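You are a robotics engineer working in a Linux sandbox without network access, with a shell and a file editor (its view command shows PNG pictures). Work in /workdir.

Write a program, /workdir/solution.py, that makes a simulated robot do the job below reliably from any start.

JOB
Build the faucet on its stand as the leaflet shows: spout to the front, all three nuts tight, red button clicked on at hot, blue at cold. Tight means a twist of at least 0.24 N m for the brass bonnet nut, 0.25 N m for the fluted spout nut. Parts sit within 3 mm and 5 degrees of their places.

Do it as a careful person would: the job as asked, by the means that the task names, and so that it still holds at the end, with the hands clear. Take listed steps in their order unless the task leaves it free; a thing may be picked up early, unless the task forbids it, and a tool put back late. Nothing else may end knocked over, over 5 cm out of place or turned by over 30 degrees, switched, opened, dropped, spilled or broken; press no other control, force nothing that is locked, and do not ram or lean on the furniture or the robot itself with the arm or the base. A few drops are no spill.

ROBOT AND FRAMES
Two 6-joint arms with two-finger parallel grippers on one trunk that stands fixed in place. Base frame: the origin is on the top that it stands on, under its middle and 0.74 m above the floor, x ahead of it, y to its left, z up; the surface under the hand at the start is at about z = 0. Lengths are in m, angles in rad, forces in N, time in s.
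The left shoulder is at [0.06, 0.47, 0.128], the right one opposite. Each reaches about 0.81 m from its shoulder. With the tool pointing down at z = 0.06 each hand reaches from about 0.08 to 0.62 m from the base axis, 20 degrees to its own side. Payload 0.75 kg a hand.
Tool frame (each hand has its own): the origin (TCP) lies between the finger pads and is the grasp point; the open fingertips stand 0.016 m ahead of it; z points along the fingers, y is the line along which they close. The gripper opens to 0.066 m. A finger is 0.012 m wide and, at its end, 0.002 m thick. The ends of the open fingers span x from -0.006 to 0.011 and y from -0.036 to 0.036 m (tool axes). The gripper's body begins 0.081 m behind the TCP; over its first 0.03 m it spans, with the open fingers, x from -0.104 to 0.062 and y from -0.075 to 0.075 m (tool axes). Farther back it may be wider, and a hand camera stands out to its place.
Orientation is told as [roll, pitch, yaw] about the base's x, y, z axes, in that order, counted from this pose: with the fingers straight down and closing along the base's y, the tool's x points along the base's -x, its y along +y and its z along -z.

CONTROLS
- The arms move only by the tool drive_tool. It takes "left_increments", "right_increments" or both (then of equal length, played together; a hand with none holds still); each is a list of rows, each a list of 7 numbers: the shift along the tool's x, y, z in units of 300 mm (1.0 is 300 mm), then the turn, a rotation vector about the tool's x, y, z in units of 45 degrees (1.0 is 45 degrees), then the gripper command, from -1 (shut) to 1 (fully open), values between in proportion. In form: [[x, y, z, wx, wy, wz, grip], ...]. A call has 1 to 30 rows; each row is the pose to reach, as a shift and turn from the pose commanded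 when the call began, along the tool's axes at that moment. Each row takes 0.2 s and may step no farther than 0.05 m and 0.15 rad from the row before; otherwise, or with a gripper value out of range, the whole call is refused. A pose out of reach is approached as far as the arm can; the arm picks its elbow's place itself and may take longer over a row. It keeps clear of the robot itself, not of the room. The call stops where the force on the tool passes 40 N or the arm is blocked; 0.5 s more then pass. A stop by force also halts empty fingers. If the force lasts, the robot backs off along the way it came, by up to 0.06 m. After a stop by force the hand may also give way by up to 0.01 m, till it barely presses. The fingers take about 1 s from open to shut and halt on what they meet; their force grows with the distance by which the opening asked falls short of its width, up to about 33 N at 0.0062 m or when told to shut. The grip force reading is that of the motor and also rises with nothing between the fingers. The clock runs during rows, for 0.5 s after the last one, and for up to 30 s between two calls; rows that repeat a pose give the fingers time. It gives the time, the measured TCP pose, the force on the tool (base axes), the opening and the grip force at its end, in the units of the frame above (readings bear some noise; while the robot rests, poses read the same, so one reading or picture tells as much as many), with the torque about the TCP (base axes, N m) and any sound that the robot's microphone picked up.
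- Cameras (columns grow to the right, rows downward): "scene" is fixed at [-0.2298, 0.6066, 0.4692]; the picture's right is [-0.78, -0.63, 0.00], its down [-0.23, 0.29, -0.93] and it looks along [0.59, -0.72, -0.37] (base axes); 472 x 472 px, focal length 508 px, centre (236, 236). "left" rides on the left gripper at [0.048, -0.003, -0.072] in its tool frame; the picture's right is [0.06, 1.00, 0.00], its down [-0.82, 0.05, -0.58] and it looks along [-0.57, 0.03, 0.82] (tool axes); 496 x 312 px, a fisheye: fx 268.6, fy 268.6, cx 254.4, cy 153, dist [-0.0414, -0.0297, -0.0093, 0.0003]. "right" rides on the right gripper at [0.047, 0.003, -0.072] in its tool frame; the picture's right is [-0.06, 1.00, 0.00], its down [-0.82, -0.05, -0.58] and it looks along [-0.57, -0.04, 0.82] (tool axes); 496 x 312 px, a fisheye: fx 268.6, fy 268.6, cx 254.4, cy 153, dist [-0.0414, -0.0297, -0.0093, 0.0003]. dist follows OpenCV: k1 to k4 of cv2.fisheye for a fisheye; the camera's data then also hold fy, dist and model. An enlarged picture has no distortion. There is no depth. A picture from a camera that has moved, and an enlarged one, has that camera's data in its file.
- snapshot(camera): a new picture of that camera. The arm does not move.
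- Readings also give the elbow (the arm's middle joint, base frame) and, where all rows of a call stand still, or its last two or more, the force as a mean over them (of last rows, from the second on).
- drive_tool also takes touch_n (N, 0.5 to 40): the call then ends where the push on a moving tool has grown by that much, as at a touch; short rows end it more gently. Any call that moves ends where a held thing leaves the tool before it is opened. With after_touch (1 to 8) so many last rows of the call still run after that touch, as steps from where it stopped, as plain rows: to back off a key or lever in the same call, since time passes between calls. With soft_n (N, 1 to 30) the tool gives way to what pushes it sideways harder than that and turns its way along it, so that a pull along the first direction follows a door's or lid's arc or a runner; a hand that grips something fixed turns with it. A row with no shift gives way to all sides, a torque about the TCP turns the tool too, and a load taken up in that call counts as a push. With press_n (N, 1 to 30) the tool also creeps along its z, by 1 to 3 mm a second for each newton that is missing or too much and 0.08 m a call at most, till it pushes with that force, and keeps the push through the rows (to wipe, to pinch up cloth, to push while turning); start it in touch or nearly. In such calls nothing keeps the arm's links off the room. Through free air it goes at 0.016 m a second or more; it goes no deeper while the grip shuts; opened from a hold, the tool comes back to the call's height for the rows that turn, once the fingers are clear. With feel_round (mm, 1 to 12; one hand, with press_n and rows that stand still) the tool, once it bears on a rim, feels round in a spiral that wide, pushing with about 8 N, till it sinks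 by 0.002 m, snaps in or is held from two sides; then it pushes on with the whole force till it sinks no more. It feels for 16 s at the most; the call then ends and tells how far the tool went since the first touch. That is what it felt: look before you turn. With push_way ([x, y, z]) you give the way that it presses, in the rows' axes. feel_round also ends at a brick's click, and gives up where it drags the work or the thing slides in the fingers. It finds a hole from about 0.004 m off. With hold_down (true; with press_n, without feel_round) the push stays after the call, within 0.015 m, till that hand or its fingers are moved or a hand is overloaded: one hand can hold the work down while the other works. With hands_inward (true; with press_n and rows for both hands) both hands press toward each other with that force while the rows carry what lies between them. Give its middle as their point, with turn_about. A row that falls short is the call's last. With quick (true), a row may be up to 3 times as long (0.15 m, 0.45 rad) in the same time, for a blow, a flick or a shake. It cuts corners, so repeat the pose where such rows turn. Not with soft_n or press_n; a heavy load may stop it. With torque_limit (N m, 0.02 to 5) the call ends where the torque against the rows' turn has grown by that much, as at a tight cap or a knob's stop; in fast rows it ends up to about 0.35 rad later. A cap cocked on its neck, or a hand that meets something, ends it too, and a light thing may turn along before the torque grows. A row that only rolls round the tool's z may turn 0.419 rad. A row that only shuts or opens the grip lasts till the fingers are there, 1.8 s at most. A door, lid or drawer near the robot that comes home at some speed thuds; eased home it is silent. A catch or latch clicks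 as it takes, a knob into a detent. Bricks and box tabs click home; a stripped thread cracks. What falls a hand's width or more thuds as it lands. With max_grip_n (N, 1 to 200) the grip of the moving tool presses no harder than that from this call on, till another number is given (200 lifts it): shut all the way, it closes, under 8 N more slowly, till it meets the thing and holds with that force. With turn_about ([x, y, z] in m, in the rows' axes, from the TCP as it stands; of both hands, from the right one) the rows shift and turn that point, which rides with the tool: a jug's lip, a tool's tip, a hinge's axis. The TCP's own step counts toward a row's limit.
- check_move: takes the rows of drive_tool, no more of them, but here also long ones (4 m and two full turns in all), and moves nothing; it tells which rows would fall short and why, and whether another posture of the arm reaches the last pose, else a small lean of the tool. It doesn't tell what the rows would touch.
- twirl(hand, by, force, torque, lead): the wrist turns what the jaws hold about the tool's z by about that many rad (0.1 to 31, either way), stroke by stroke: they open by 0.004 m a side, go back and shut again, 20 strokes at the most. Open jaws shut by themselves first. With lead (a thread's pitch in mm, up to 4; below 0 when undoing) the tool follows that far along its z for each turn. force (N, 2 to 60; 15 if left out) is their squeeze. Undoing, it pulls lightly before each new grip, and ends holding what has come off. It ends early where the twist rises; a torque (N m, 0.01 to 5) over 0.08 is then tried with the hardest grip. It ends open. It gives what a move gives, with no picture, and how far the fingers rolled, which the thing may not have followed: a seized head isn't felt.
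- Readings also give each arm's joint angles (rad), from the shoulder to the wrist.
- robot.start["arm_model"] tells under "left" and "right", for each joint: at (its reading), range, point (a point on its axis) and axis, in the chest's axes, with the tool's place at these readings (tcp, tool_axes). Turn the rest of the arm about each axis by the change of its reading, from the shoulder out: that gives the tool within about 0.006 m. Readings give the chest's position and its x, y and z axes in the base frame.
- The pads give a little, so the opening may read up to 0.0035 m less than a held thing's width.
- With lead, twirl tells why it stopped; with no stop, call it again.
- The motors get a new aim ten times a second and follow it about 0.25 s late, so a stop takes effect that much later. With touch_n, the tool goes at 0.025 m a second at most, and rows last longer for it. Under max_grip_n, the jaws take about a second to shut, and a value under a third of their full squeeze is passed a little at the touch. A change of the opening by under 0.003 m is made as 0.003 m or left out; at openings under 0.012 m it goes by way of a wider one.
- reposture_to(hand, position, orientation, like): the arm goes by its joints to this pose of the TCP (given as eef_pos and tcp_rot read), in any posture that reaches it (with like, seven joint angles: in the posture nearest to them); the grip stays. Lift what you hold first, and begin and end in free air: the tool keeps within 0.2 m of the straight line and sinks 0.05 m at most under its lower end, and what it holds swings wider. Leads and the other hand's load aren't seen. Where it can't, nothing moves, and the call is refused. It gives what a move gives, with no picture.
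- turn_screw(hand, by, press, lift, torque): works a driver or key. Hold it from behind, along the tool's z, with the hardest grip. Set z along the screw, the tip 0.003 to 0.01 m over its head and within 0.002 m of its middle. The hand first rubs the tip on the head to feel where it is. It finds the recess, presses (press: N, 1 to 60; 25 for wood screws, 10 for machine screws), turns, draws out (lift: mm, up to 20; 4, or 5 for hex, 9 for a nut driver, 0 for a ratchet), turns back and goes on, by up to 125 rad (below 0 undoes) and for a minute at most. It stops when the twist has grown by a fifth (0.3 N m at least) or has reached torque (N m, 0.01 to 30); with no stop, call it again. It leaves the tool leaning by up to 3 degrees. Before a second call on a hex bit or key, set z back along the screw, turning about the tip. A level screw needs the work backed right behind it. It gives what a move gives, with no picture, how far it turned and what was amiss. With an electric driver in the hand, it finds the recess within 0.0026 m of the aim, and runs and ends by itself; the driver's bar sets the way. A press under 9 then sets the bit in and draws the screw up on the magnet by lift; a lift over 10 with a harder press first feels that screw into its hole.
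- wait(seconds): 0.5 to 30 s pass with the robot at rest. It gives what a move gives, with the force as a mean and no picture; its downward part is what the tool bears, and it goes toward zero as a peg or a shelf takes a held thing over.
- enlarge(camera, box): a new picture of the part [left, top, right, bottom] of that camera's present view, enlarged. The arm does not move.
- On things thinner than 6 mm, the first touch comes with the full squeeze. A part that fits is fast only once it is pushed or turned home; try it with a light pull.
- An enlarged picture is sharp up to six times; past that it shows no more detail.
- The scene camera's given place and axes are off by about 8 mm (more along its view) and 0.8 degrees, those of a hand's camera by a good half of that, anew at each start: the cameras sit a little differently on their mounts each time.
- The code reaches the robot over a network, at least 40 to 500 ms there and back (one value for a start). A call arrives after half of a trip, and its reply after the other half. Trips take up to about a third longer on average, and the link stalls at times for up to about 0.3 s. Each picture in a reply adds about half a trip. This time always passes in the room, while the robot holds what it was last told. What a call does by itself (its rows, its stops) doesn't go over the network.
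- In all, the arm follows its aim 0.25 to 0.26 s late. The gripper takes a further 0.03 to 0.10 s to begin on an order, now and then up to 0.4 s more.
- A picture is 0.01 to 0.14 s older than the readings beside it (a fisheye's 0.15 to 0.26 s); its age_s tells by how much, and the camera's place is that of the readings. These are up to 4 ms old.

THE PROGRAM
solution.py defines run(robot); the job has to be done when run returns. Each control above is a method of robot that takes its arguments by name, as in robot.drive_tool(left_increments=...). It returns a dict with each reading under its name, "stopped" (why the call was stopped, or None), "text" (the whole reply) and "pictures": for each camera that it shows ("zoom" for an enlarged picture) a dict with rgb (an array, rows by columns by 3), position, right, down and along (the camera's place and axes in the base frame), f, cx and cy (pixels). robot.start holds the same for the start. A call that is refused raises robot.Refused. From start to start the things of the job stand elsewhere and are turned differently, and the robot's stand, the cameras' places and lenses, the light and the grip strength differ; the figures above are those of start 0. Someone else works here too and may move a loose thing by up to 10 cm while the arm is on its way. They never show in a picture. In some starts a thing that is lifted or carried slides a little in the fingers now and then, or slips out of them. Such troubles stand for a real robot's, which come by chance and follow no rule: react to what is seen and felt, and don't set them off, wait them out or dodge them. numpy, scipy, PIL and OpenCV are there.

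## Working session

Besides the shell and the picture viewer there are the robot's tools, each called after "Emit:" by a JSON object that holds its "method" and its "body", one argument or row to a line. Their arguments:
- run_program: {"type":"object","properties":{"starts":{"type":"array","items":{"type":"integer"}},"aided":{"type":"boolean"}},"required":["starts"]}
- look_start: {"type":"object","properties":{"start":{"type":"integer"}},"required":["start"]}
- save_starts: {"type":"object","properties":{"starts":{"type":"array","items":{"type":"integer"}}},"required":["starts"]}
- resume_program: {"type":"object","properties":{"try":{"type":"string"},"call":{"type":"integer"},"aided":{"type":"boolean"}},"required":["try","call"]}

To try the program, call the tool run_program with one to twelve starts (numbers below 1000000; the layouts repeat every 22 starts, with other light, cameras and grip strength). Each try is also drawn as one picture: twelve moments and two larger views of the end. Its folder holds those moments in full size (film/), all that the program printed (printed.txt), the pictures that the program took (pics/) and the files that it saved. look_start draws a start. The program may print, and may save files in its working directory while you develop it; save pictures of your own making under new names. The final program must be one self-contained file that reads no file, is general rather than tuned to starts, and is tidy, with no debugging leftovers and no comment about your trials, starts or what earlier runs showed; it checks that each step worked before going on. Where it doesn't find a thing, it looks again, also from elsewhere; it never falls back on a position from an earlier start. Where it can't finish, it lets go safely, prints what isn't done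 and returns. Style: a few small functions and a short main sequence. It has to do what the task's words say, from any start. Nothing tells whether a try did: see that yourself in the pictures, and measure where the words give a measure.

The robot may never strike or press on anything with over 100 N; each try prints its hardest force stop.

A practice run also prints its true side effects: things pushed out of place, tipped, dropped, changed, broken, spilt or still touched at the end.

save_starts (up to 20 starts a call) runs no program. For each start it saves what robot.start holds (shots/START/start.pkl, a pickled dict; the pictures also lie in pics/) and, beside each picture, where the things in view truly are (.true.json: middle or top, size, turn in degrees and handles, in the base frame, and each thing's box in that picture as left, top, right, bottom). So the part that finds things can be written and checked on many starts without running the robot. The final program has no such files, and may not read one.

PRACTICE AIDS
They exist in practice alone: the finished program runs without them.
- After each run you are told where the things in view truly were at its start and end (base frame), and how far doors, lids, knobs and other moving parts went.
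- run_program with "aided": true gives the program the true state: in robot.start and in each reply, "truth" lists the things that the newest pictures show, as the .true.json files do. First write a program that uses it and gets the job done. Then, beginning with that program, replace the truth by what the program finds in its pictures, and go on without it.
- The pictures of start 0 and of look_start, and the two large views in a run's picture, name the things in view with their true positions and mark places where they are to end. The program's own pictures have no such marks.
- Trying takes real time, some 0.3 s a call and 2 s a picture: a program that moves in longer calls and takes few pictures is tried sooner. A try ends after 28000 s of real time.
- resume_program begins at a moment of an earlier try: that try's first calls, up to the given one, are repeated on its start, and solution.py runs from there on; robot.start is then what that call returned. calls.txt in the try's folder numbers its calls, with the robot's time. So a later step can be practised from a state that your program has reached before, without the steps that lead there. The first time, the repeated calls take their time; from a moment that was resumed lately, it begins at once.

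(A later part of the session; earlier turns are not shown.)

```bash
cd /workdir; cat src/c_* src/d_*
```

```text
# ---------------------------------------------------------------- the arms

JOINTS = [0, 1, 3, 4, 5, 6]
OPEN = 66 * MM
WRIST, REACH = 0.2, 0.596
TOUCH = 13  # N: more than the joints' friction shows in the force
STIFFNESS = np.array([200, 200, 320, 90, 70, 14.0])
PLAY = np.array([3, 17, 6.8, 2.5, 3, 3.3]) / 1000
SAG = np.array([0, 21, 6, 0, 0, 0]) / 1000
# One finger, from its pad's face outward (tool axes): as two convex pieces, and the edge of its tip.
FINGER = np.array([[[-3.8, -0.4, 16.8], [7.6, -0.4, 16.8], [-3.8, 2.8, 16.8], [7.6, 2.8, 16.8],
                    [-11, -0.4, -25], [19, -0.4, -25], [-11, 22, -25], [19, 22, -25]],
                   [[-11, 2, -20], [19, 2, -20], [-11, 22, -20], [19, 22, -20],
                    [-14, 2, -58], [19, 2, -58], [-14, 50, -50], [19, 50, -45]]]) * MM
FINGERTIP = np.array([[7, 0, 16.3], [-3.2, 0, 16.3], [-6.7, 0, -5]]) * MM


@lru_cache(None)
def gripper(opening):
    """Points on the fingers, the gripper's body and the camera, in the tool's frame; the fingertips come first."""
    fingers = [(x, sign * (opening / MM / 2 + y), 16.5 - back) for back in range(0, 97, 6) for sign in (1, -1)
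               for x in np.linspace(max(-4 - 0.17 * back, -14), min(8 + 0.27 * back, 19), 5)
               for y in np.linspace(0, min(2.8 + 0.46 * back, 42), 3)]
    body = [(x, y, z) for x in np.linspace(-104, 62, 15) for y in np.linspace(-75, 75, 13) for z in (-81, -115)]
    camera = [(x, y, z) for x in (32, 45, 58, 70) for y in (-22, -7, 7, 22) for z in (-60, -85)]
    return np.array(fingers + body + camera) * MM


class Chain:
    """An arm's kinematics as the motors tell them, in the base frame."""

    def __init__(self, start, side):
        model, chest = start['arm_model'][side], pose(start['chest position'], np.array(start['chest axes']).T)
        self.zero, self.range = np.array(model['at'])[JOINTS], np.array(model['range'])[JOINTS]
        self.points = placed(chest, np.array(model['point'])[JOINTS])
        self.axes = unit(np.array(model['axis'])[JOINTS] @ chest[:3, :3].T)
        self.tool = chest @ pose(model['tcp'], Rotation.from_matrix(np.array(model['tool_axes']).T).as_matrix())

    def forward(self, angles):
        """The tool's pose and the Jacobian."""
        moved, points, axes = np.eye(4), [], []
        for point, axis, angle in zip(self.points, self.axes, angles - self.zero):
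            points.append(placed(moved, point))
            axes.append(moved[:3, :3] @ axis)
            rotation = turn(axis * angle)
            moved = moved @ pose(point - rotation @ point, rotation)
        tool = moved @ self.tool
        return tool, np.vstack([np.cross(axes, tool[:3, 3] - np.array(points)).T, np.transpose(axes)])

    def inverse(self, goal, angles, forward=None):
        """Joint angles for a pose, or None where it is out of reach."""
        for _ in range(40):
            tool, jacobian = (forward or self.forward)(angles)
            miss = gap(tool, goal)
            if abs(miss).max() < 2e-5:
                return angles if abs(angles[5]) < self.range[5, 1] else None
            step = np.linalg.solve(jacobian.T @ jacobian + 1e-6 * np.eye(6), jacobian.T @ miss)
            angles = angles + step * min(1, 0.4 / abs(step).max())
            angles = np.r_[np.clip(angles[:5], *self.range[:5].T), wrapped(angles[5])]
        return None


class Hand:
    """An arm with its gripper and camera. It works in the kit's frame and learns its own errors.

    The errors are: joint offsets (0-5), sag (6-7), the camera's mount (8-13), the base's place (14-17),
    the board's slide under the stand (18-20) and a rest (21-26) that holds only near where it was seen.
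    """

    SLIDE = np.array([0.5, 0.5, 1.5]) * MM
    REST = np.array([0.7, 0.7, 0.7, 2, 2, 1.5]) * MM

    def __init__(self, robot, side):
        self.robot, self.side, self.chain = robot, side, Chain(robot.start, side)
        self.outward = 1 if side == 'left' else -1
        self.seat = self.mount = invert(self.chain.tool) @ camera_pose(robot.start['pictures'][side])
        self.lens = robot.start['pictures'][side]
        self.kit = np.eye(4)
        self.errors = np.zeros(27)
        self.doubt = spread(0.03, 0.015, 0.015, 0.05, 0.02, 0.05, 0.03, 0.03, [0.004] * 3, [0.006] * 3,
                            0.03, 0.03, 0.002, 0.08, self.SLIDE, self.REST)
        self.angles = self.order = self.chain.zero
        self.bias, self.old_bias, self.lessons = np.zeros(6), np.zeros(6), 0
        self.opening, self.load, self.grip, self.snaps, self.mishaps = OPEN, None, None, 0, []
        self.note(robot.start)

    # ---- where the hand is

    def base(self, errors):
        return slid(*errors[18:21]) @ upright(*errors[14:18]) @ invert(self.kit)

    def camera(self, errors=None, angles=None):
        errors, angles = self.errors if errors is None else errors, self.angles if angles is None else angles
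        forearm = 0.3 * np.cos(angles[1] + angles[2] - 1.37)
        sag = np.array([0, errors[6] * (0.306 * np.sin(angles[1] + 0.196) + forearm - 0.45), errors[7] * (forearm - 0.3), 0, 0, 0])
        tool = self.base(errors) @ self.chain.forward(angles + errors[:6] + sag)[0]
        return nudged(tool, errors[21:]) @ nudged(self.mount, errors[8:14])

    def true_forward(self, angles):
        axes = self.base(self.errors)[:3, :3]
        return self.camera(angles=angles) @ invert(self.seat), np.kron(np.eye(2), axes) @ self.chain.forward(angles)[1]

    @property
    def tool(self):
        return self.true_forward(self.angles)[0]

    def angles_for(self, goal, near=None):
        return self.chain.inverse(goal, self.angles if near is None else near, self.true_forward)

    @property
    def shoulder(self):
        return placed(self.base(self.errors), self.chain.points[1])

    def arm(self, tool):
        """From the shoulder to the wrist, for a pose of the tool."""
        return placed(tool, -WRIST * UP) - self.shoulder

    def within_reach(self, tool):
        """The pose, drawn in toward the shoulder if need be."""
        arm = self.arm(tool)
        excess = np.hypot(*arm[:2]) - np.sqrt(REACH ** 2 - arm[2] ** 2)
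        return pose(tool[:3, 3] - max(excess, 0) * unit(arm * [1, 1, 0]), tool[:3, :3])

    def above(self, goal):
        return self.tool[2, 3] - goal[2, 3]

    def note(self, reply):
        """Takes in the readings of a reply."""
        self.reply, side = reply, self.side
        self.width, self.force = reply[side + '_width'], np.array(reply[side + '_wrist_force'])
        self.twist = reply[side + '_moment'][2]
        rotation = Rotation.from_euler('xyz', reply[side + '_tcp_rot']).as_matrix() @ pointing(0)
        self.arrive(pose(reply[side + '_eef_pos'], rotation), np.array(reply[side + '_joint angles'])[JOINTS])

    def arrive(self, tool, near):
        """Follows the hand to a read pose; the farther it went, the less of the local rest holds."""
        angles = self.chain.inverse(tool, near)
        angles = near if angles is None else angles
        keep = np.ones(27)
        keep[21:] = np.exp(-np.linalg.norm((angles - self.angles) * [1, 1, 0.6, 1, 0.6, 0.3]) / 0.6)
        self.errors = self.errors * keep
        self.doubt = self.doubt * np.outer(keep, keep) + np.diag(np.r_[np.zeros(21), self.REST ** 2] * (1 - keep ** 2))
        self.angles = angles

    # ---- seeing

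    def fingers(self):
        """The fingers' pieces in the camera's frame."""
        to_camera = invert(self.seat)
        return [placed(to_camera, (piece + [0, self.width / 2, 0]) * [1, sign, 1]) for piece in FINGER for sign in (1, -1)]

    def picture(self, box, hidden=()):
        picture = self.robot.enlarge(camera=self.side, box=[float(edge) for edge in box])['pictures']['zoom']
        return View(picture, self.camera(), [*self.fingers(), *hidden])

    def close_up(self, points, margin=10 * MM):
        """An enlarged picture of the points, as far as they lie round the fingers."""
        camera, lens = self.camera(), self.lens
        local = (points - camera[:3, 3]) @ camera[:3, :3]
        matrix = np.array([[lens['f'], 0, lens['cx']], [0, lens['fy'], lens['cy']], [0, 0, 1]])
        pixels = cv2.fisheye.projectPoints(local[None], np.zeros(3), np.zeros(3), matrix, np.array(lens['dist']))[0][0]
        margin *= lens['f'] / np.linalg.norm(local, axis=1).min()
        return self.picture([*np.clip(pixels.min(0) - margin, (100, 0), (370, 270)), *np.clip(pixels.max(0) + margin, (140, 40), (410, 310))])

    def locate(self):
        """Finds where the hand truly is from the kit's edges in a wide picture; returns that, or None if they did not show."""
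        view = self.picture([60, 0, 450, 220], [placed(invert(self.seat), self.load.cloud())] if self.load else [])
        slide = self.errors[18:21]
        self.doubt[18:21, 18:21] += spread(self.SLIDE)

        def mismatch(errors):
            return np.r_[gap(view.camera, self.camera(errors)), errors[18:21] - slide]

        _, jacobian = slopes(lambda more: mismatch(self.errors + more), 27)
        for widening, least in ((1, 0.4), (9, 0.7)):
            rest = spread([0.2 * MM] * 3, [0.001] * 3, [0] * 3) * widening
            step, information, share = fit(view, kit_outline, lambda more: nudged(view.camera, more[:6]),
                                           jacobian @ self.doubt @ jacobian.T * widening + rest,
                                           bent=lambda points, more: with_board_slid(points, slide + more[6:]))
            if share > least:
                break
        else:
            log('  LOCATE FAILED %.2f' % share, keep(view, 'locate'))  #D
            return None
        if widening > 1 or np.linalg.norm(step[:3]) > 2.5 * MM or share < 0.55: log('   locate', widening, '%.2f' % share, mm(step[:6]))  #D
        self.doubt[21:, 21:] += rest[:6, :6]
        doubt = jacobian @ self.doubt @ jacobian.T
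        gain = self.doubt @ jacobian.T @ np.linalg.inv(doubt)
        self.doubt = self.doubt - gain @ (doubt - np.linalg.inv(np.linalg.inv(doubt) + information)) @ gain.T
        view.camera, slide = nudged(view.camera, step[:6]), slide + step[6:]
        for _ in range(3):
            self.errors = self.errors - gain @ mismatch(self.errors)
        return view

    def find_fingertips(self):
        """How well the open fingertips show, and how the camera sits by that."""
        view, guess = self.picture([120, 20, 390, 290]), nudged(self.mount, self.errors[8:14])
        view.clear[3:-3, 3:-3] = 1
        tips = [(FINGERTIP[::sign] + [0, self.width / 2, 0]) * [1, sign, 1] for sign in (1, -1)]
        outline = joined([(points, along, -0.6) for tip in tips for points, along in segments(tip, 0.5 * MM)])
        step, _, share = fit(view, lambda eye: outline, lambda more: nudged(guess, more), spread([2.5 * MM] * 3, 0.001, 0.001, 0.007))
        log('   tips %.2f' % share, mm(step))  #D
        return share, nudged(guess, step)

    # ---- moving

    def send(self, orders, **options):
        """Drives through joint orders; tells whether nothing stopped it."""
        queue, haste = [], 3 if 'quick' in options else 1
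        for before, order in zip([self.order, *orders], orders):
            step = gap(self.chain.forward(before)[0], self.chain.forward(order)[0])
            count = int(max(np.linalg.norm(step[:3]) / 0.044, np.linalg.norm(step[3:]) / 0.145) / haste) + 1
            queue += [before + (order - before) * (k + 1) / count for k in range(count)]
        for first in range(0, len(queue), 30):
            start, batch = invert(self.chain.forward(self.order)[0]), queue[first:first + 30]
            steps = [gap(np.eye(4), start @ self.chain.forward(order)[0]) for order in batch]
            rows = [[*map(float, step / ([0.3] * 3 + [np.pi / 4] * 3)), 2 * self.opening / OPEN - 1] for step in steps]
            self.note(self.robot.drive_tool(**{self.side + '_increments': rows}, **options))
            trace_call(self, batch)  #D
            self.order = batch[-1]
            self.snaps += 'snap' in self.reply['text'] or 'click' in self.reply['text']
            if self.old_bias is None and (self.reply['stopped'] or self.force[2] > 2 * TOUCH):
                self.old_bias = self.bias
            if self.reply['stopped']:
                self.order = self.angles
                return False
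        return True

    def restate(self):
        """Sets the commanded pose anew, in free air: at the start, after a stop and after a hard push it is known only roughly."""
        self.bias, self.old_bias = self.old_bias, None
        order = np.clip(self.angles + self.lead(self.angles), *self.chain.range.T)
        tool = self.chain.forward(order)[0]
        before = self.tool  #D
        with suppress(self.robot.Refused):
            self.note(self.robot.reposture_to(hand=self.side, position=tool[:3, 3].tolist(), like=np.insert(order, 2, 0).tolist(),
                                              orientation=Rotation.from_matrix(tool[:3, :3] @ pointing(0).T).as_euler('xyz').tolist()))
            self.order = order
        log('   restate', mm(gap(before, self.tool)), self.force, self.order is order)  #D

    def learn(self, angles, shares):
        """Makes up for a share of how far the hand has ended from joint angles, along and about each axis."""
        jacobian = self.chain.forward(angles)[1]
        self.bias = self.bias + np.linalg.solve(jacobian, shares * (jacobian @ (angles - self.angles)))

    def lead(self, angles, way=np.zeros(6), press=0):
        """How far the order has to run ahead of joints that turn that way while the hand presses down."""
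        lever = self.chain.forward(angles)[1][2]
        lead = self.bias - SAG + way * PLAY - press * lever / STIFFNESS
        lead[1] += (lever[1] + 0.4) * (0.035 - 0.027 * way[1])
        return lead

    def follow(self, path, press=None, way=np.zeros(6), **options):
        """Goes through joint angles. In free air (no press) it learns from how far it ends off."""
        orders, last = [], self.angles
        for angles in path:
            turning = abs(angles - last) > 5e-4
            way, last = np.where(turning, np.sign(angles - last), way), np.where(turning, angles, last)
            orders.append(np.clip(last + self.lead(last, way, press or 0), *self.chain.range.T))
        done = self.send([(self.order + orders[0]) / 2, *orders, orders[-1]], **options)
        if done and press is None and self.force[2] < TOUCH:
            self.lessons += 1
            self.learn(last, np.maximum([0.3, 0.3, 0.5, 0.5, 0.5, 0.3], 1 / self.lessons))
        return done

    def path(self, goals, pace):
        """Joint angles along straight lines through the poses."""
        start, path = self.tool, [self.angles]
        for goal in goals:
            step = gap(start, goal)
            count = int(max(np.linalg.norm(step[:3]) / pace, np.linalg.norm(step[3:]) / 0.11)) + 1
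            for k in range(count):
                path.append(self.angles_for(nudged(start, step * (k + 1) / count), path[-1]))
                if path[-1] is None:
                    raise Trouble('a place is out of reach')
            start = goal
        return path[1:]

    def move(self, *goals, pace=30 * MM, press=None):
        if not self.follow(self.path(goals, pace), press):
            raise Trouble(f'the {self.side} hand was stopped: {self.reply["stopped"]}')

    def settle(self, goal, slack):
        """Goes to a pose gently, and again while it ends too high or more than slack to the side; a touch from below ends it."""
        trace = []  #D
        for _ in range(8):
            self.move(goal, pace=4 * MM)
            trace.append('%.1f/%.1f' % (np.linalg.norm(gap(goal, self.tool)[:2]) / MM, self.above(goal) / MM))  #D
            if self.force[2] > TOUCH or self.above(goal) < 0.8 * MM and np.linalg.norm(gap(goal, self.tool)[:2]) < slack:
                break
        log('   settle', *trace)  #D

    def inch(self, aim, most, way=1, clear=np.inf):
        """Steps down (or up) to just past aim, or until most newtons move the hand no farther.

        Down to the height clear above aim it is free, and steers for the line through aim.
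        """
        push, snaps, step = 0, self.snaps, 3 * MM
        trace = []  #D
        while push <= most + 8 * (way * self.force[2] < most + 4) and way * self.above(aim) > -2 * MM and self.snaps == snaps:
            height = self.above(aim)
            angles = self.path([raised(aim, height - way * step)], 1)[-1]
            order = angles + self.lead(angles, way * self.downward(), way * push)
            if not self.send([(self.order + order) / 2, order]):
                self.check_stop()
                break
            if self.above(aim) > clear:
                self.learn(angles, np.array([0.4, 0.4, 0, 0, 0, 0]))
            gone = way * (height - self.above(aim))
            trace.append('%.1f/%.0f' % (self.above(aim) / MM, self.force[2]) + ('~%.1f' % (np.linalg.norm(gap(aim, self.tool)[:2]) / MM)) * int(clear < 1))  #D
            push = max(0, push + 4 * (gone < step / 2) - 2 * (gone > 1.5 * step))
            if self.force[2] > 32 and gone < 0.6 * MM:
                break
        if trace: log('   sink' if way > 0 else '   up', most, ' '.join(trace if len(trace) < 8 else trace[:2] + ['..'] + trace[-4:]), mm(gap(aim, self.tool))[:2])  #D

    def check_stop(self):
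        """A stop by force is no trouble while pressing; any other is."""
        if 'force' not in self.reply['stopped']:
            raise Trouble(f'the {self.side} hand was stopped: {self.reply["stopped"]}')

    def rise(self, height, pace=5 * MM):
        self.move(self.within_reach(raised(self.tool, height)), pace=pace, press=0)

    def jaws(self, opening):
        self.opening = opening
        self.send([self.order])
        self.send([self.order] * 2)

    def holding(self):
        """Whether the fingers are as far apart as their grip on the load should leave them."""
        return abs(self.width - self.opening) > MM and abs(self.width / MM - self.grip.width) < self.grip.give

    def downward(self):
        """The way that the joints turn when the hand sinks."""
        return np.clip(2 * np.linalg.solve(self.true_forward(self.angles)[1], [0, 0, -1, 0, 0, 0]), -1, 1)


# ---------------------------------------------------------------- the kinds of part
# A colour is a list of ranges of log(R/G), log(B/G) and log(G), in hundredths, against the board's wood.

CHROME = [((-32, 10, -90), (12, 46, 90))]
BRASS = [((-12, -150, -90), (30, -22, 90)), ((-26, 12, 10), (0, 42, 90))]
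WHITE = [((-28, 8, 5), (0, 42, 90))]
BLACK = [((-32, -8, -250), (16, 55, -72))]
BRICK = [((34, -6, -85), (72, 26, -15))]
GREEN = [((-110, -35, -100), (-45, 18, 45))]
RED = [((74, 12, -170), (160, 62, -40))]
BLUE = [((-110, 68, -110), (-46, 150, 10))]


@dataclass(frozen=True, eq=False)
class Grip:
    """How the fingers hold a part (mm and degrees, in the part's frame)."""
    low: float
    approach: float
    width: float
    release: float
    shut: float = 0
    give: float = 3
    along: float = 0
    aside: float = 0
    spins: tuple = tuple(range(0, 360, 15))
    pitches: tuple = (0, 4, -4, 8, -8, 12, -12, 17, -17, 22, -22)

    def tool(self, spin, pitch):
        """The tool's pose, with the fingertips' lower corner at the height low."""
        axes = pointing(spin * DEGREE, pitch * DEGREE)
        height = self.low + 4 * np.cos(pitch * DEGREE) + 5.5 * abs(np.sin(pitch * DEGREE))
        return pose((np.array([self.along, 0, height]) - axes @ [1.9, self.aside, 12]) * MM, axes)


@dataclass(frozen=True, eq=False)
class Kind:
    """A kind of part: how it looks and may lie about, and how the fingers fit it, press on its face, carry it and turn it."""
    name: str
    shape: Shape
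    colour: list
    spots: np.ndarray
    clarity: float
    grip: Grip
    face: Grip
    count: int = 1
    rests: tuple = (np.eye(4),)
    carry: Grip = None
    lever: Grip = None
    flip: Grip = None
    tips: float = 180
    droop: float = 0


def rests(yaws=(0,), pitch=0, height=0):
    """Poses in which a part may rest on a level top."""
    return tuple(pose(height * MM * UP, turn(yaw * DEGREE * UP) @ turn(pitch * DEGREE * LEFT)) for yaw in yaws)


def face(height, opening):
    """The fingertips set on a part's top, on both sides of what sticks out of it."""
    return Grip(height, opening, 0, opening + 9, pitches=(0, 4, 8, 12))


deck_plate = Kind('deck plate', PLATE, CHROME, np.array([(x, y, 12) for x in (-19, 19) for y in (-110, -40, 40, 110)]), 0.3,
                  Grip(1.5, 66, 55, 66, spins=(90, 270)), face(14, 31), rests=rests(np.arange(0, 180, 1.5)),
                  carry=Grip(2.5, 26, 14, 26, aside=21, spins=(90, 270)), tips=0)
seal_ring = Kind('seal ring', RING, BLACK, circle(16.5, 4, 8), 0.3, Grip(-3, 52, 39, 50, shut=38.8, spins=tuple(range(0, 360, 30))),
                 face(4, 31), 2, rests() + rests(height=8), tips=90)
# A ring stays round only in a light grip, in a firmer one while it is round the diverter, or held by its wall.
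# It is not quite round, so a light grip holds only across some of its diameters.
RING_ON_PEG = [replace(seal_ring.grip, shut=shut, spins=tuple(range(spin, 360, 30)))
               for spin, shut in ((0, 38.8), (0, 38.8), (0, 38.8), (7, 38.8), (23, 38.8), (15, 38.8), (11, 38.5), (19, 38.5))]
RING_ON_POST = replace(seal_ring.grip, shut=37.4, spins=Grip.spins, pitches=tuple(range(-56, 57, 8)))
RING_BY_WALL = Grip(0.8, 17, 5.5, 12.5, aside=16, pitches=(0, 4, -4, 8, -8))
red_button = Kind('red button', BUTTON, RED, circle(4, 12), 0.35, Grip(3, 33, 19.6, 33), face(13.5, 0))
blue_button = replace(red_button, name='blue button', colour=BLUE, clarity=0.25)
gasket = Kind('gasket', GASKET, BRICK, circle(8.5, 2.5), 0.3, Grip(-2, 37, 24, 36), face(2.5, 13), 2, rests() + rests(height=8.4), tips=90)
diverter = Kind('diverter', DIVERTER, GREEN, np.outer([21, 25, 29, 33], UP), 0.15, Grip(24, 27, 11.5, 24), face(36, 0),
                rests=rests() + rests(range(0, 360, 10), 90, 6.5), carry=Grip(28, 17.5, 11.5, 20))
cartridge = Kind('cartridge', CARTRIDGE, WHITE, circle(8, 25), 0.25, Grip(30, 24, 7, 22), face(27, 13), 2)
bonnet_nut = Kind('bonnet nut', BONNET, BRASS, circle(10, 22), 0.25, Grip(6, 46, 31, 46, spins=tuple(range(0, 360, 60))), face(22, 14), 2,
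                  rests(range(0, 60, 10)), flip=Grip(6, 48, 34, 48, give=5, spins=tuple(range(30, 360, 60))))
dome = Kind('dome', DOME, CHROME, circle(13, 36), 0.35, Grip(10, 64, 49, 62), face(37.7, 14), 2, flip=Grip(10, 64, 50, 64, give=4.5))
between_arms = Grip(5, 38, 23, 35, give=4, spins=(45, 135, 225, 315))
handle = Kind('handle', HANDLE, CHROME, np.r_[circle(26, 14, 4), circle(17, 13, 4)], 0.18, between_arms, face(20, 12), 2,
              rests(range(0, 90, 6)), lever=between_arms, tips=90)
spout = Kind('spout', SPOUT, CHROME, np.r_[circle(16, 42, 4), [(x, 0, z) for x, z in ((35, 24), (60, 30), (90, 45), (120, 60), (145, 64))]], 0.2,
             Grip(32.5, 54, 39.6, 54, spins=(90, 270), pitches=(0, 4, -4, 8, -8)), face(42, 31),
             rests=sum((rests(range(0, 360, 2), pitch, pitch / 3) for pitch in (3, 7, 11, 15)), ()), droop=11, tips=0,
             carry=Grip(17, 34, 15, 36, along=55, spins=(0, 180)), lever=Grip(38, 34, 15, 30, along=100, spins=(0, 180)))
spout_nut = Kind('spout nut', CAP, CHROME, circle(9, 27), 0.28, Grip(8, 52, 37, 50), face(29, 0))

# The kinds that are surest to be known come first.
KINDS = (deck_plate, seal_ring, red_button, blue_button, gasket, diverter, cartridge, bonnet_nut, dome, handle, spout, spout_nut)


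@dataclass(eq=False)
class Part:
    kind: Kind
    place: np.ndarray

    def cloud(self):
        return placed(self.place, self.kind.shape.cloud)
```

```bash
cd /workdir; cat src/e_*
```

```text
# ---------------------------------------------------------------- the bench

CELL = 2 * MM
XS, YS = np.arange(-0.26, 0.3, CELL), np.arange(-0.52, 0.52, CELL)
X, Y = np.meshgrid(XS, YS, indexing='ij')
ON_BOARD, ON_STAND = ((x0 < X) & (X < x1) & (y0 < Y) & (Y < y1) for x0, x1, y0, y1 in (BOARD, STAND))
FLOOR = np.where(ON_STAND, STAND_TOP, ON_BOARD * BOARD_TOP)
KERBS = cv2.dilate(FLOOR, np.ones((3, 3), np.uint8))
LEAFLET = np.maximum(X - BOARD[1] - 3 * MM, 0) * 1.75 * (abs(Y) < 0.27)
POSTS = np.vstack([shape.cloud + [0, y, STAND_TOP] for shape, y in ((SIDE_POST, HOT), (MIDDLE_POST, MIDDLE), (SIDE_POST, COLD))])
BARE = [((-52, 38, -60), (-26, 65, 25)), ((-9, -12, -50), (10, 12, 30))]


def cells(points):
    return tuple(np.clip(((points[..., k] - ticks[0]) / CELL + 0.5).astype(int), 0, len(ticks) - 1) for k, ticks in enumerate((XS, YS)))


def swollen(image, radius):
    size = 2 * round(radius / CELL) + 1
    return cv2.dilate(image.astype(np.float32), cv2.getStructuringElement(cv2.MORPH_ELLIPSE, (size, size)))


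def relief(points):
    """A height map of points."""
    heights = np.zeros(X.shape)
    np.maximum.at(heights, cells(points), points[:, 2])
    return cv2.morphologyEx(heights, cv2.MORPH_CLOSE, np.ones((3, 3), np.uint8))


def tones(view):
    """The picture's colours against that of the board."""
    rgb, shown = overhead(view, XS, YS, BOARD_TOP)
    wood = rgb[shown & ON_BOARD & (swollen(ON_STAND, 20 * MM) == 0)] + 5
    warmth = wood[:, 0] / wood[:, 2]
    ratio = (view.smooth() + 5) / (np.median(wood[warmth >= np.percentile(warmth, 25)], 0) if len(wood) else 150)
    return (np.log(ratio) @ [[100, 0, 0], [-100, -100, 100], [0, 100, 0]]).round().astype(np.int16)


def coloured(tone, colour):
    return np.any([cv2.inRange(tone, low, high) for low, high in colour], 0)


def tumbles(kind):
    """Axes for all the ways in which a fallen part may be turned."""
    step = min(15 * DEGREE, 6.5 * MM / kind.shape.radius)
    spins = [np.eye(3)] if kind.shape.round else [rest[:3, :3] for rest in kind.rests[::3]]
    return [turn(yaw * UP) @ turn(pitch * LEFT) @ spin for pitch in np.linspace(0, kind.tips * DEGREE, int(kind.tips * DEGREE / step) + 2)
            for yaw in np.linspace(0, 2 * np.pi, int(2 * np.pi * np.sin(pitch) / step) + 1, endpoint=False) for spin in spins]


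class Survey:
    """Several wide views of the bench, searched together."""

    def __init__(self, views):
        self.views, self.tones = views, [tones(view) for view in views]
        self.near = [np.hypot(X - view.eye[0], Y - view.eye[1]) < 0.34 for view in views]

    def gathered(self, images, heights):
        """For each cell: the sum of the views' images at that height over it, and how many views show it."""
        total = np.zeros((*X.shape, 2))
        for view, near, image in zip(self.views, self.near, images):
            pixels = view.pixels(np.c_[X[near], Y[near], heights[near]])
            x, y = np.clip(pixels + 0.5, 0, np.array(image.shape[::-1]) - 1).astype(int).T
            total[near] += np.c_[image[y, x], np.ones(len(x))] * view.clear[y, x, None]
        return total[..., 0], total[..., 1]

    def candidates(self, kind, rests, free):
        """The likeliest ways for the kind to rest, each with the cells where the colours allow it."""
        images, shares, options = [coloured(tone, kind.colour) for tone in self.tones], {}, []
        for rest in rests:
            share = 0
            for x, y, z in np.round(placed(rest, kind.spots * MM) / [CELL, CELL, 4 * MM]).astype(int):
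                if z not in shares:
                    votes, voters = self.gathered(images, FLOOR + z * 4 * MM)
                    votes = (votes / (voters + 0.3)).astype(np.float32)
                    shares[z] = free * (votes - cv2.blur(votes, (45, 45)) / 3)
                share = share + np.roll(shares[z], (-x, -y), (0, 1)) / len(kind.spots)
            options.append(((share * free).max(), rest, np.flatnonzero(free & (share > 0.3))))
        return [(rest, chosen) for _, rest, chosen in sorted(options, key=lambda option: -option[0])[:60] if len(chosen)]

    def clarity(self, shape, rest, feet):
        """How clearly the views show the shape's outline, for each of these places of its foot."""
        total, axes = np.zeros((2, len(feet))), rest[:3, :3]
        tiles = np.floor(feet[:, :2] / 0.07) @ [1, 100]
        for tile in np.unique(tiles):
            chosen = np.flatnonzero(tiles == tile)
            middle = feet[chosen].mean(0)
            for view, near in zip(self.views, self.near):
                if near[cells(middle)] and view.shows(view.pixels(feet[chosen] + 10 * MM * UP)).any():
                    points, along = rough_outline(shape, tuple(np.round(5 * unit(view.eye - middle) @ axes)))
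                    total[:, chosen] += view.agreement(points @ axes.T, along @ axes.T, feet[chosen], 1.2 * MM)
        return total[0] / (total[1] + 0.5)

    def resting(self, shape, place):
        """How a part near the board's edge rests: tipped steeply across it only if the views bear that out."""
        tipped = settled(shape, place)
        if tilt(tipped) < 0.35:
            return tipped
        return max(place, tipped, key=lambda way: self.clarity(shape, way, way[:3, 3] + lattice(2 * MM, MM, BACK, LEFT)).max())

    def find(self, kind, rests, count, free):
        """Up to count parts of a kind; the cells that they take up are struck from free."""
        sightings, parts = [], []
        for rest, chosen in self.candidates(kind, rests, free & ~(ON_STAND & (len(rests) > 100))):
            feet = np.c_[X.flat[chosen], Y.flat[chosen], FLOOR.flat[chosen]] + rest[:3, 3]
            clarity = self.clarity(kind.shape, rest, feet)
            sightings += [(clarity[k], pose(feet[k], rest[:3, :3])) for k in np.flatnonzero(clarity > kind.clarity)]
        for clarity, place in sorted(sightings, key=lambda sighting: -sighting[0]):
            if len(parts) <= count and free[cells(placed(place, kind.spots * MM))].all():  #D
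                log('   found', kind.name, '%.2f' % clarity, brief(place), 'SPARE' if len(parts) == count else '')  #D
                if len(parts) == count: break  #D
            if len(parts) < count and free[cells(placed(place, kind.spots * MM))].all():
                parts.append(Part(kind, self.resting(kind.shape, place)))
                free &= ~footprint(parts[-1], 4 * MM)
        return parts

    def news(self, earlier):
        """For each view: where it differs from the nearest of the earlier ones."""
        for view, tone in zip(self.views, self.tones):
            before = min(earlier, key=lambda other: np.linalg.norm(gap(other.camera, view.camera)))
            corners = view.eye * [1, 1, 0] + circle(0.05, 0.02, 4)
            warp = cv2.getPerspectiveTransform(*(np.float32(seen.pixels(corners)) for seen in (before, view)))
            change = np.float32(tone - cv2.warpPerspective(tones(before), warp, tone.shape[1::-1]))
            yield np.linalg.norm(cv2.GaussianBlur(change, None, 1) * [1, 1, 0.5], axis=2) > 18

    def lumps(self, kind, earlier, heights):
        """The places where most of the kind's colour has newly come to lie on the heights."""
        images = [coloured(tone, kind.colour) & new for tone, new in zip(self.tones, self.news(earlier))]
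        layers, blur = [], kind.shape.cloud[:, 0].max() / 2
        for height in np.arange(2, 46, 4) * MM:
            votes, voters = self.gathered(images, FLOOR + height)
            layers.append(np.float32(votes / (voters + 1)) ** 2 * (FLOOR + height > heights))
        mass = gaussian_filter(np.array(layers), blur / np.array([6 * MM, CELL, CELL])).max(0)
        peaks = np.flatnonzero((mass == swollen(mass, 20 * MM)) & (mass > mass.max() / 6))
        return [(mass.flat[k], np.array([X.flat[k], Y.flat[k], 0])) for k in sorted(peaks, key=lambda k: -mass.flat[k])[:3]]

    def clearest(self, shape, axes, middles):
        """Of these places for a shape's middle: how clearly it shows at the best, that place, and the axes."""
        clarity = self.clarity(shape, pose(rotation=axes), middles - axes @ shape.middle)
        return clarity.max(), middles[clarity.argmax()], axes

    def lying(self, kind, spot, heights):
        """The part that shows best near a spot on the heights, turned any way, and how clearly."""
        shape, shifts, rough, fine = kind.shape, spot + lattice(14 * MM, 2 * MM, BACK, LEFT), [], []
        for axes in tumbles(kind):
            points = (shape.cloud[::len(shape.cloud) // 200 + 1] - shape.middle) @ axes.T
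            lifts = (heights[cells(points + shifts[:, None])] - points[:, 2]).max(1, keepdims=True)
            rough.append(self.clearest(shape, axes, np.vstack([shifts + (lifts + more * MM) * UP for more in (-1, 3, 7)])))
        for best in sorted(rough, key=FIRST)[-6:]:
            for size in np.array([2, 2, 1, 1, 0.5]) * MM:
                middles, turns = best[1] + lattice(size, size, BACK, LEFT, UP), [0 * UP, *np.eye(3), *-np.eye(3)]
                best = max((self.clearest(shape, turn(way * 1.2 * size / shape.radius) @ best[2], middles) for way in turns), key=FIRST)
            fine.append(best)
        clarity, middle, axes = max(fine, key=FIRST)
        return Part(kind, pose(middle - axes @ shape.middle, axes)), clarity

    def clutter(self):
        """A height map of all that shows on the board, such as holders, and of bulky things beside it."""
        edges, voters = self.gathered((np.linalg.norm(view.grain(1.0)[..., :2] - 128.0, axis=2) / 127 for view in self.views), FLOOR + 8 * MM)
        low = cv2.medianBlur((edges > 0.3 * (voters + 1)).astype(np.uint8), 3) > 0
        low &= swollen(~ON_BOARD | ON_STAND, 8 * MM) == 0
        heights = (BOARD_TOP + 16 * MM) * (swollen(swollen(low, 4 * MM) == 0, 8 * MM) == 0)
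        bare, solid = [coloured(tone, BARE) for tone in self.tones], ~ON_BOARD & (LEAFLET == 0)
        for height in (40 * MM, 60 * MM, 80 * MM):
            votes, voters = self.gathered(bare, np.full(X.shape, height))
            solid &= (votes == 0) & (voters > 1)
            heights[swollen(swollen(~solid, 14 * MM) == 0, 14 * MM) > 0] = height
        return heights


def settled(shape, place):
    """The pose that a part takes where it lies across the edge of the board."""
    points = placed(place, shape.cloud)
    floor = FLOOR[cells(points)]
    if np.ptp(floor) != BOARD_TOP:
        return place
    levers = np.c_[np.ones(len(points)), points[:, :2] - place[:2, 3]]
    rise, along_x, along_y = linprog(levers.mean(0), -levers, points[:, 2] - floor, bounds=(None, None)).x
    return nudged(place, np.array([0, 0, rise, along_y, -along_x, 0])) if np.hypot(along_x, along_y) > 0.05 else place


def footprint(part, margin):
    """The cells that a part covers, with its holes and a margin."""
    covered = cv2.morphologyEx(relief(part.cloud() + UP), cv2.MORPH_CLOSE, cv2.getStructuringElement(cv2.MORPH_ELLIPSE, (17, 17)))
    return swollen(covered, margin) > 0


class Room:
    """Tells how far points keep from a height map."""

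    def __init__(self, heights):
        self.layers = np.array([-swollen(-heights, 2 * MM), *(swollen(heights, margin * MM) for margin in range(0, 13, 2))])

    def clearance(self, points):
        """In mm, up to 12; -2 where they graze it and -4 where they hit it."""
        return 2 * (self.layers[(slice(None), *cells(points))] < points[:, 2]).all(1).sum() - 4

    def lift(self, points):
        """How far the points must rise to pass over everything near them."""
        return (self.layers[-1][cells(points)] - points[:, 2]).max()
```

```bash
cd /workdir; cat src/f_*
```

```text
DESCENT = np.array([50, 35, 22, 12, 8, 5, 2.5, 0]) * MM


class Bench:
    """The two hands, and what they know of the things on the bench."""

    def __init__(self, robot):
        self.hands = Hand(robot, 'right'), Hand(robot, 'left')
        self.loose, self.fitted, self.clutter = [], [], np.zeros(X.shape)
        self.busy, self.near_post = None, False

    @property
    def snaps(self):
        return sum(hand.snaps for hand in self.hands)

    def heights(self, without=None):
        clouds = [part.cloud() for part in self.loose + self.fitted if part is not without]
        return np.maximum.reduce([FLOOR, LEAFLET, relief(np.vstack([POSTS, *clouds]))])

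    def top(self, place):
        """The height of a post with what is on it."""
        return self.heights()[np.hypot(X - place[0, 3], Y - place[1, 3]) < 15 * MM].max()

    def rooms(self, part, place=None):
        """What surely, and what may be in the way of the fingers that handle a part; a post at the place is not."""
        heights = self.heights(without=part)
        if place is not None and relief(POSTS)[cells(place[:3, 3])]:
            heights[np.hypot(X - place[0, 3], Y - place[1, 3]) < 24 * MM] = 0
        return Room(heights), Room(np.maximum(heights, self.clutter * ~footprint(part, 6 * MM)))

    def nearest_hand(self, place):
        return min(self.hands, key=lambda hand: np.linalg.norm(place[:3, 3] - hand.shoulder))

    def park(self):
        if self.busy:
            self.travel(self.busy, pose([-0.05, 0.39 * self.busy.outward, 0.26], pointing(-0.5 * self.busy.outward)))
        self.busy = None

    def travel(self, hand, goal):
        """Takes a hand to a pose, over whatever lies between and with the other hand out of the way."""
        if self.busy is not hand:
            self.park()
        self.busy, origin, goal = hand, hand.tool, hand.within_reach(goal)
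        end, stretch = hand.angles_for(goal), gap(origin, goal)[:3]
        if end is None:
            raise Trouble('a place is out of reach')
        room = Room(np.maximum(np.maximum(self.heights(), self.clutter), 85 * MM))
        body = np.vstack([gripper(hand.opening), *([hand.load.cloud()] if hand.load else [])])
        shares = np.linspace(0, 1, 2 + int(max(np.linalg.norm(stretch) / 0.025, abs(end - hand.angles).max() / 0.1)))
        way = [pose(origin[:3, 3] + share * stretch, hand.true_forward(hand.angles + share * (end - hand.angles))[0][:3, :3])
               for share in shares]
        lifts = np.array([max(room.lift(placed(tool, body)), 0) + 12 * MM for tool in way])
        lifts = (lifts - 0.5 * abs(shares[:, None] - shares) * np.linalg.norm(stretch[:2])).max(1)
        way = [*map(raised, way, lifts), *(raised(goal, height) for height in DESCENT[DESCENT <= lifts[-1]])]
        if hand.old_bias is not None:
            hand.rise(lifts[0] + 10 * MM, pace=20 * MM)
            hand.restate()
        hand.move(*map(hand.within_reach, way))

    def look_from(self, hand, x, y, z, inward, lean=0):
        """A located view from the hand's own side of the bench, or None."""
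        hand.opening = OPEN
        self.travel(hand, pose([x, y * hand.outward, z], pointing(-inward * hand.outward, lean)))
        return hand.locate()


# ---------------------------------------------------------------- getting to know the bench

def find_stand(bench):
    right, left = bench.hands
    right.restate()
    left.restate()
    left.move(pose([0.22, 0.33, 0.27], pointing(-0.5)))
    for x, y, yaw in ((0.33, -0.15, 0), (0.25, -0.1, 0), (0.3, -0.2, 0.5), (0.3, -0.05, -0.5)):
        right.move(pose([x, y, 0.28], pointing(yaw)))
        kit = find_kit(right.picture([20, 0, 490, 200]))
        if kit is not None:
            right.kit = left.kit = kit
            return
    raise Trouble('the stand is nowhere to be seen')


def calibrate(bench):
    """Lets each hand learn its errors from the kit, and where its fingertips are."""
    base = np.zeros(4)
    for hand in bench.hands:
        hand.errors[14:18], sightings = base, []
        views = [bench.look_from(hand, 0, *where) for where in ((0.2, 0.22, 0), (0.2, 0.22, 0.7), (0.28, 0.2, 1.5), (0.2, 0.17, 0.3, 0.35))]
        for where in ((0.28, 0.14, 0.5), (0.25, 0.16, -0.5), (0.25, 0.14, 1, 0.3), (0.22, 0.14, 0), (0.3, 0.17, 0.2)):
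            if sum(share > 0.75 for share, _ in sightings) < 2:
                views.append(bench.look_from(hand, 0, *where))
                sightings.append(hand.find_fingertips())
        share, hand.seat = max(sightings, key=FIRST)
        if share < 0.5 or sum(view is not None for view in views) < 3:
            raise Trouble(f'the {hand.side} hand cannot find its bearings')
        base = hand.errors[14:18]


VIEWPOINTS = ((0, 0.17, 0, 0), (0.03, 0.17, 1.2, 0.2), (0.02, 0.27, 1.57, 0), (0.02, 0.38, 1.57, 0), (0.08, 0.28, 0, 0.1),
              (-0.02, 0.27, -0.3, 0), (-0.12, 0.24, 0, 0))


def survey(bench, wanted):
    """Finds the parts that are still to be fitted; it looks again from elsewhere while the wanted kind is missing."""
    views = []
    for back, out in ((0, 0), (-0.07, -0.06), (0.03, 0.06)):
        for hand in sorted(bench.hands, key=lambda hand: hand is not bench.busy):
            views += [bench.look_from(hand, x + back, y + out, 0.19, inward, lean) for x, y, inward, lean in VIEWPOINTS]
        for view in filter(None, views[-14:]): keep(view, 'wide')  #D
        seen, bench.loose = Survey([view for view in views if view]), []
        free = (LEAFLET == 0) & (swollen(relief(POSTS), 2 * MM) == 0)
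        for kind in KINDS:
            missing = kind.count - sum(part.kind is kind for part in bench.fitted)
            for rests in (kind.rests,):
                parts = seen.find(kind, rests, missing, free) if missing and rests else []
                bench.loose += parts
                missing -= len(parts)
        bench.clutter = seen.clutter()
        if any(part.kind is wanted for part in bench.loose):
            return
    raise Trouble(f'no {wanted.name} is to be seen')


# ---------------------------------------------------------------- planning

GRAZING = 100
STEEP = (45, -45, 52, -52, 60, -60, 67, -67, 80, -80, 90, -90)


@dataclass
class Carry:
    """A way to take a part to a goal; hold is the tool's pose in the part's frame."""
    hand: Hand
    part: Part
    grip: Grip
    hold: np.ndarray
    goal: np.ndarray


def effort(hand, tool, above, opening, rooms, easy_roll=1.3):
    """How awkward it is for a hand to come down by so much to a pose; infinite where it cannot."""
    arm = hand.arm(raised(tool, above))
    stretch = np.linalg.norm(arm)
    if stretch > 0.592 or np.hypot(*arm[:2]) < 0.17:
        return np.inf
    points = np.vstack([placed(tool, gripper(opening)), placed(raised(tool, above / 2), gripper(OPEN))])
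    sure, likely = (room.clearance(points) for room in rooms)
    roll, lean = wrapped(bearing(-tool[:, 0]) - bearing(arm)), np.pi - tilt(tool)
    costs = np.array([(12 - sure) / 4, (12 - likely) / 8, max(stretch - 0.56, 0) / 0.015, roll / easy_roll])
    mishaps = sum(abs(tool - other)[:3, :3].max() < 0.3 and abs(tool - other)[:2, 3].max() < 20 * MM for other in hand.mishaps)
    return costs @ costs + lean / 0.12 + 4 * mishaps + GRAZING * (sure < 0) if sure > -4 and lean < 1.2 else np.inf


def holds(part, grip):
    """Each way for the fingers to take the part where it lies, with how far the floor keeps them up."""
    for pitch in STEEP if tilt(part.place) > 1 else grip.pitches:
        for spin in grip.spins:
            tool = part.place @ grip.tool(spin, pitch)
            tips = placed(tool, gripper(grip.approach * MM)[:30])
            lift = max((KERBS[cells(tips)] + 0.8 * MM - tips[:, 2]).max(), 0)
            if abs(tool[2, 1]) < 0.25 and lift < 7 * MM:
                yield invert(part.place) @ raised(tool, lift), lift


def plan(bench, part, grip, goals, above, least=np.inf):
    """The least awkward way to bring a part down by so much to one of the goals (each with a cost), or None.

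    A light grip closes across the arm's direction, where the hand is steadiest.
    """
    if not goals:
        return None
    rooms, there, easy_roll = bench.rooms(part, part.place), bench.rooms(part, goals[0][1]), 0.3 if grip.shut else 1.3
    takes = [(effort(hand, part.place @ hold, 55 * MM, grip.approach * MM, rooms, easy_roll) + lift / (2 * MM), hand, hold)
             for hold, lift in holds(part, grip) for hand in bench.hands]
    best = None
    for take, hand, hold in sorted(takes, key=FIRST):
        for extra, goal in goals:
            if take + extra >= least:
                break
            total = take + extra + effort(hand, raised(goal @ hold, 4 * MM), above, grip.release * MM, there)
            if total < least and all(hand.angles_for(place @ hold) is not None for place in (part.place, goal, raised(goal, above))):
                least, best = total, Carry(hand, part, grip, hold, goal)
    if best: log('  plan', part.kind.name, best.hand.side, '%.1f' % least, brieft(part.place @ best.hold), '->', brieft(best.goal @ best.hold))  #D
    return best


def hover(bench, hand, part, grip, hold):
    """Brings a hand over a part on its post, with the fingers ready."""
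    tool, hand.opening = part.place @ hold, OPEN * 0.6
    bench.travel(hand, raised(tool, max(bench.top(part.place) + 26 * MM - tool[2, 3], 25 * MM)))
    hand.locate()
    hand.jaws(grip.approach * MM)
    hand.settle(hand.within_reach(raised(tool, hand.above(tool) - 5 * MM)), 0.8 * MM)


def come_over(bench, part, grip):
    """The same for the handiest hand; gives that hand and its pose in the part's frame."""
    rooms = bench.rooms(part, part.place)
    options = [(effort(hand, part.place @ hold, 25 * MM, grip.approach * MM, rooms)
                + (np.linalg.norm(gap(hand.tool, part.place @ hold)[3:]) if hand is bench.busy else 4), hand, hold)
               for hold, _ in holds(part, grip) for hand in bench.hands]
    cost, hand, hold = min(options, key=FIRST)
    if cost == np.inf:
        raise Trouble(f'the {part.kind.name} cannot be reached on its post')
    hover(bench, hand, part, grip, hold)
    return hand, hold


def free_places(bench, part, seat):
    """Where a part can be laid down, each place with what it costs to take it to its seat from there."""
    taken = (np.maximum(bench.heights(), bench.clutter) > FLOOR) | ON_STAND
    barred = (swollen(taken, 22 * MM) > 0) | (swollen(FLOOR, 12 * MM) + swollen(-FLOOR, 12 * MM) > 0)
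    kind, hand, rooms, places = part.kind, bench.nearest_hand(seat), bench.rooms(part), []
    ways, tools = rests(range(0, 360, 30), kind.droop, kind.droop / 3), [kind.grip.tool(spin, 0) for spin in kind.grip.spins[::3] + kind.grip.spins[-1:]]
    if tilt(part.place) > 1:
        ways, tools = kind.rests[1::4], [kind.grip.tool(0, 52), kind.grip.tool(180, -52)]
    for spot in lattice(0.3, 0.015, BACK, LEFT):
        if -0.18 < spot[0] < 0.15 and not barred[cells(spot)]:
            cost = None
            for rest in ways:
                goal = raised(pose(spot), FLOOR[cells(spot)]) @ rest
                if not barred[cells(placed(goal, kind.shape.cloud[::15]))].any():
                    if cost is None or not kind.shape.round or tilt(rest) > 1:
                        cost = min(effort(hand, raised(goal @ tool, 4 * MM), 55 * MM, kind.grip.approach * MM, rooms) for tool in tools)
                    places.append((cost + np.linalg.norm(gap(goal, seat)[:2]) / 0.04, goal))
    return sorted(places, key=FIRST)
```

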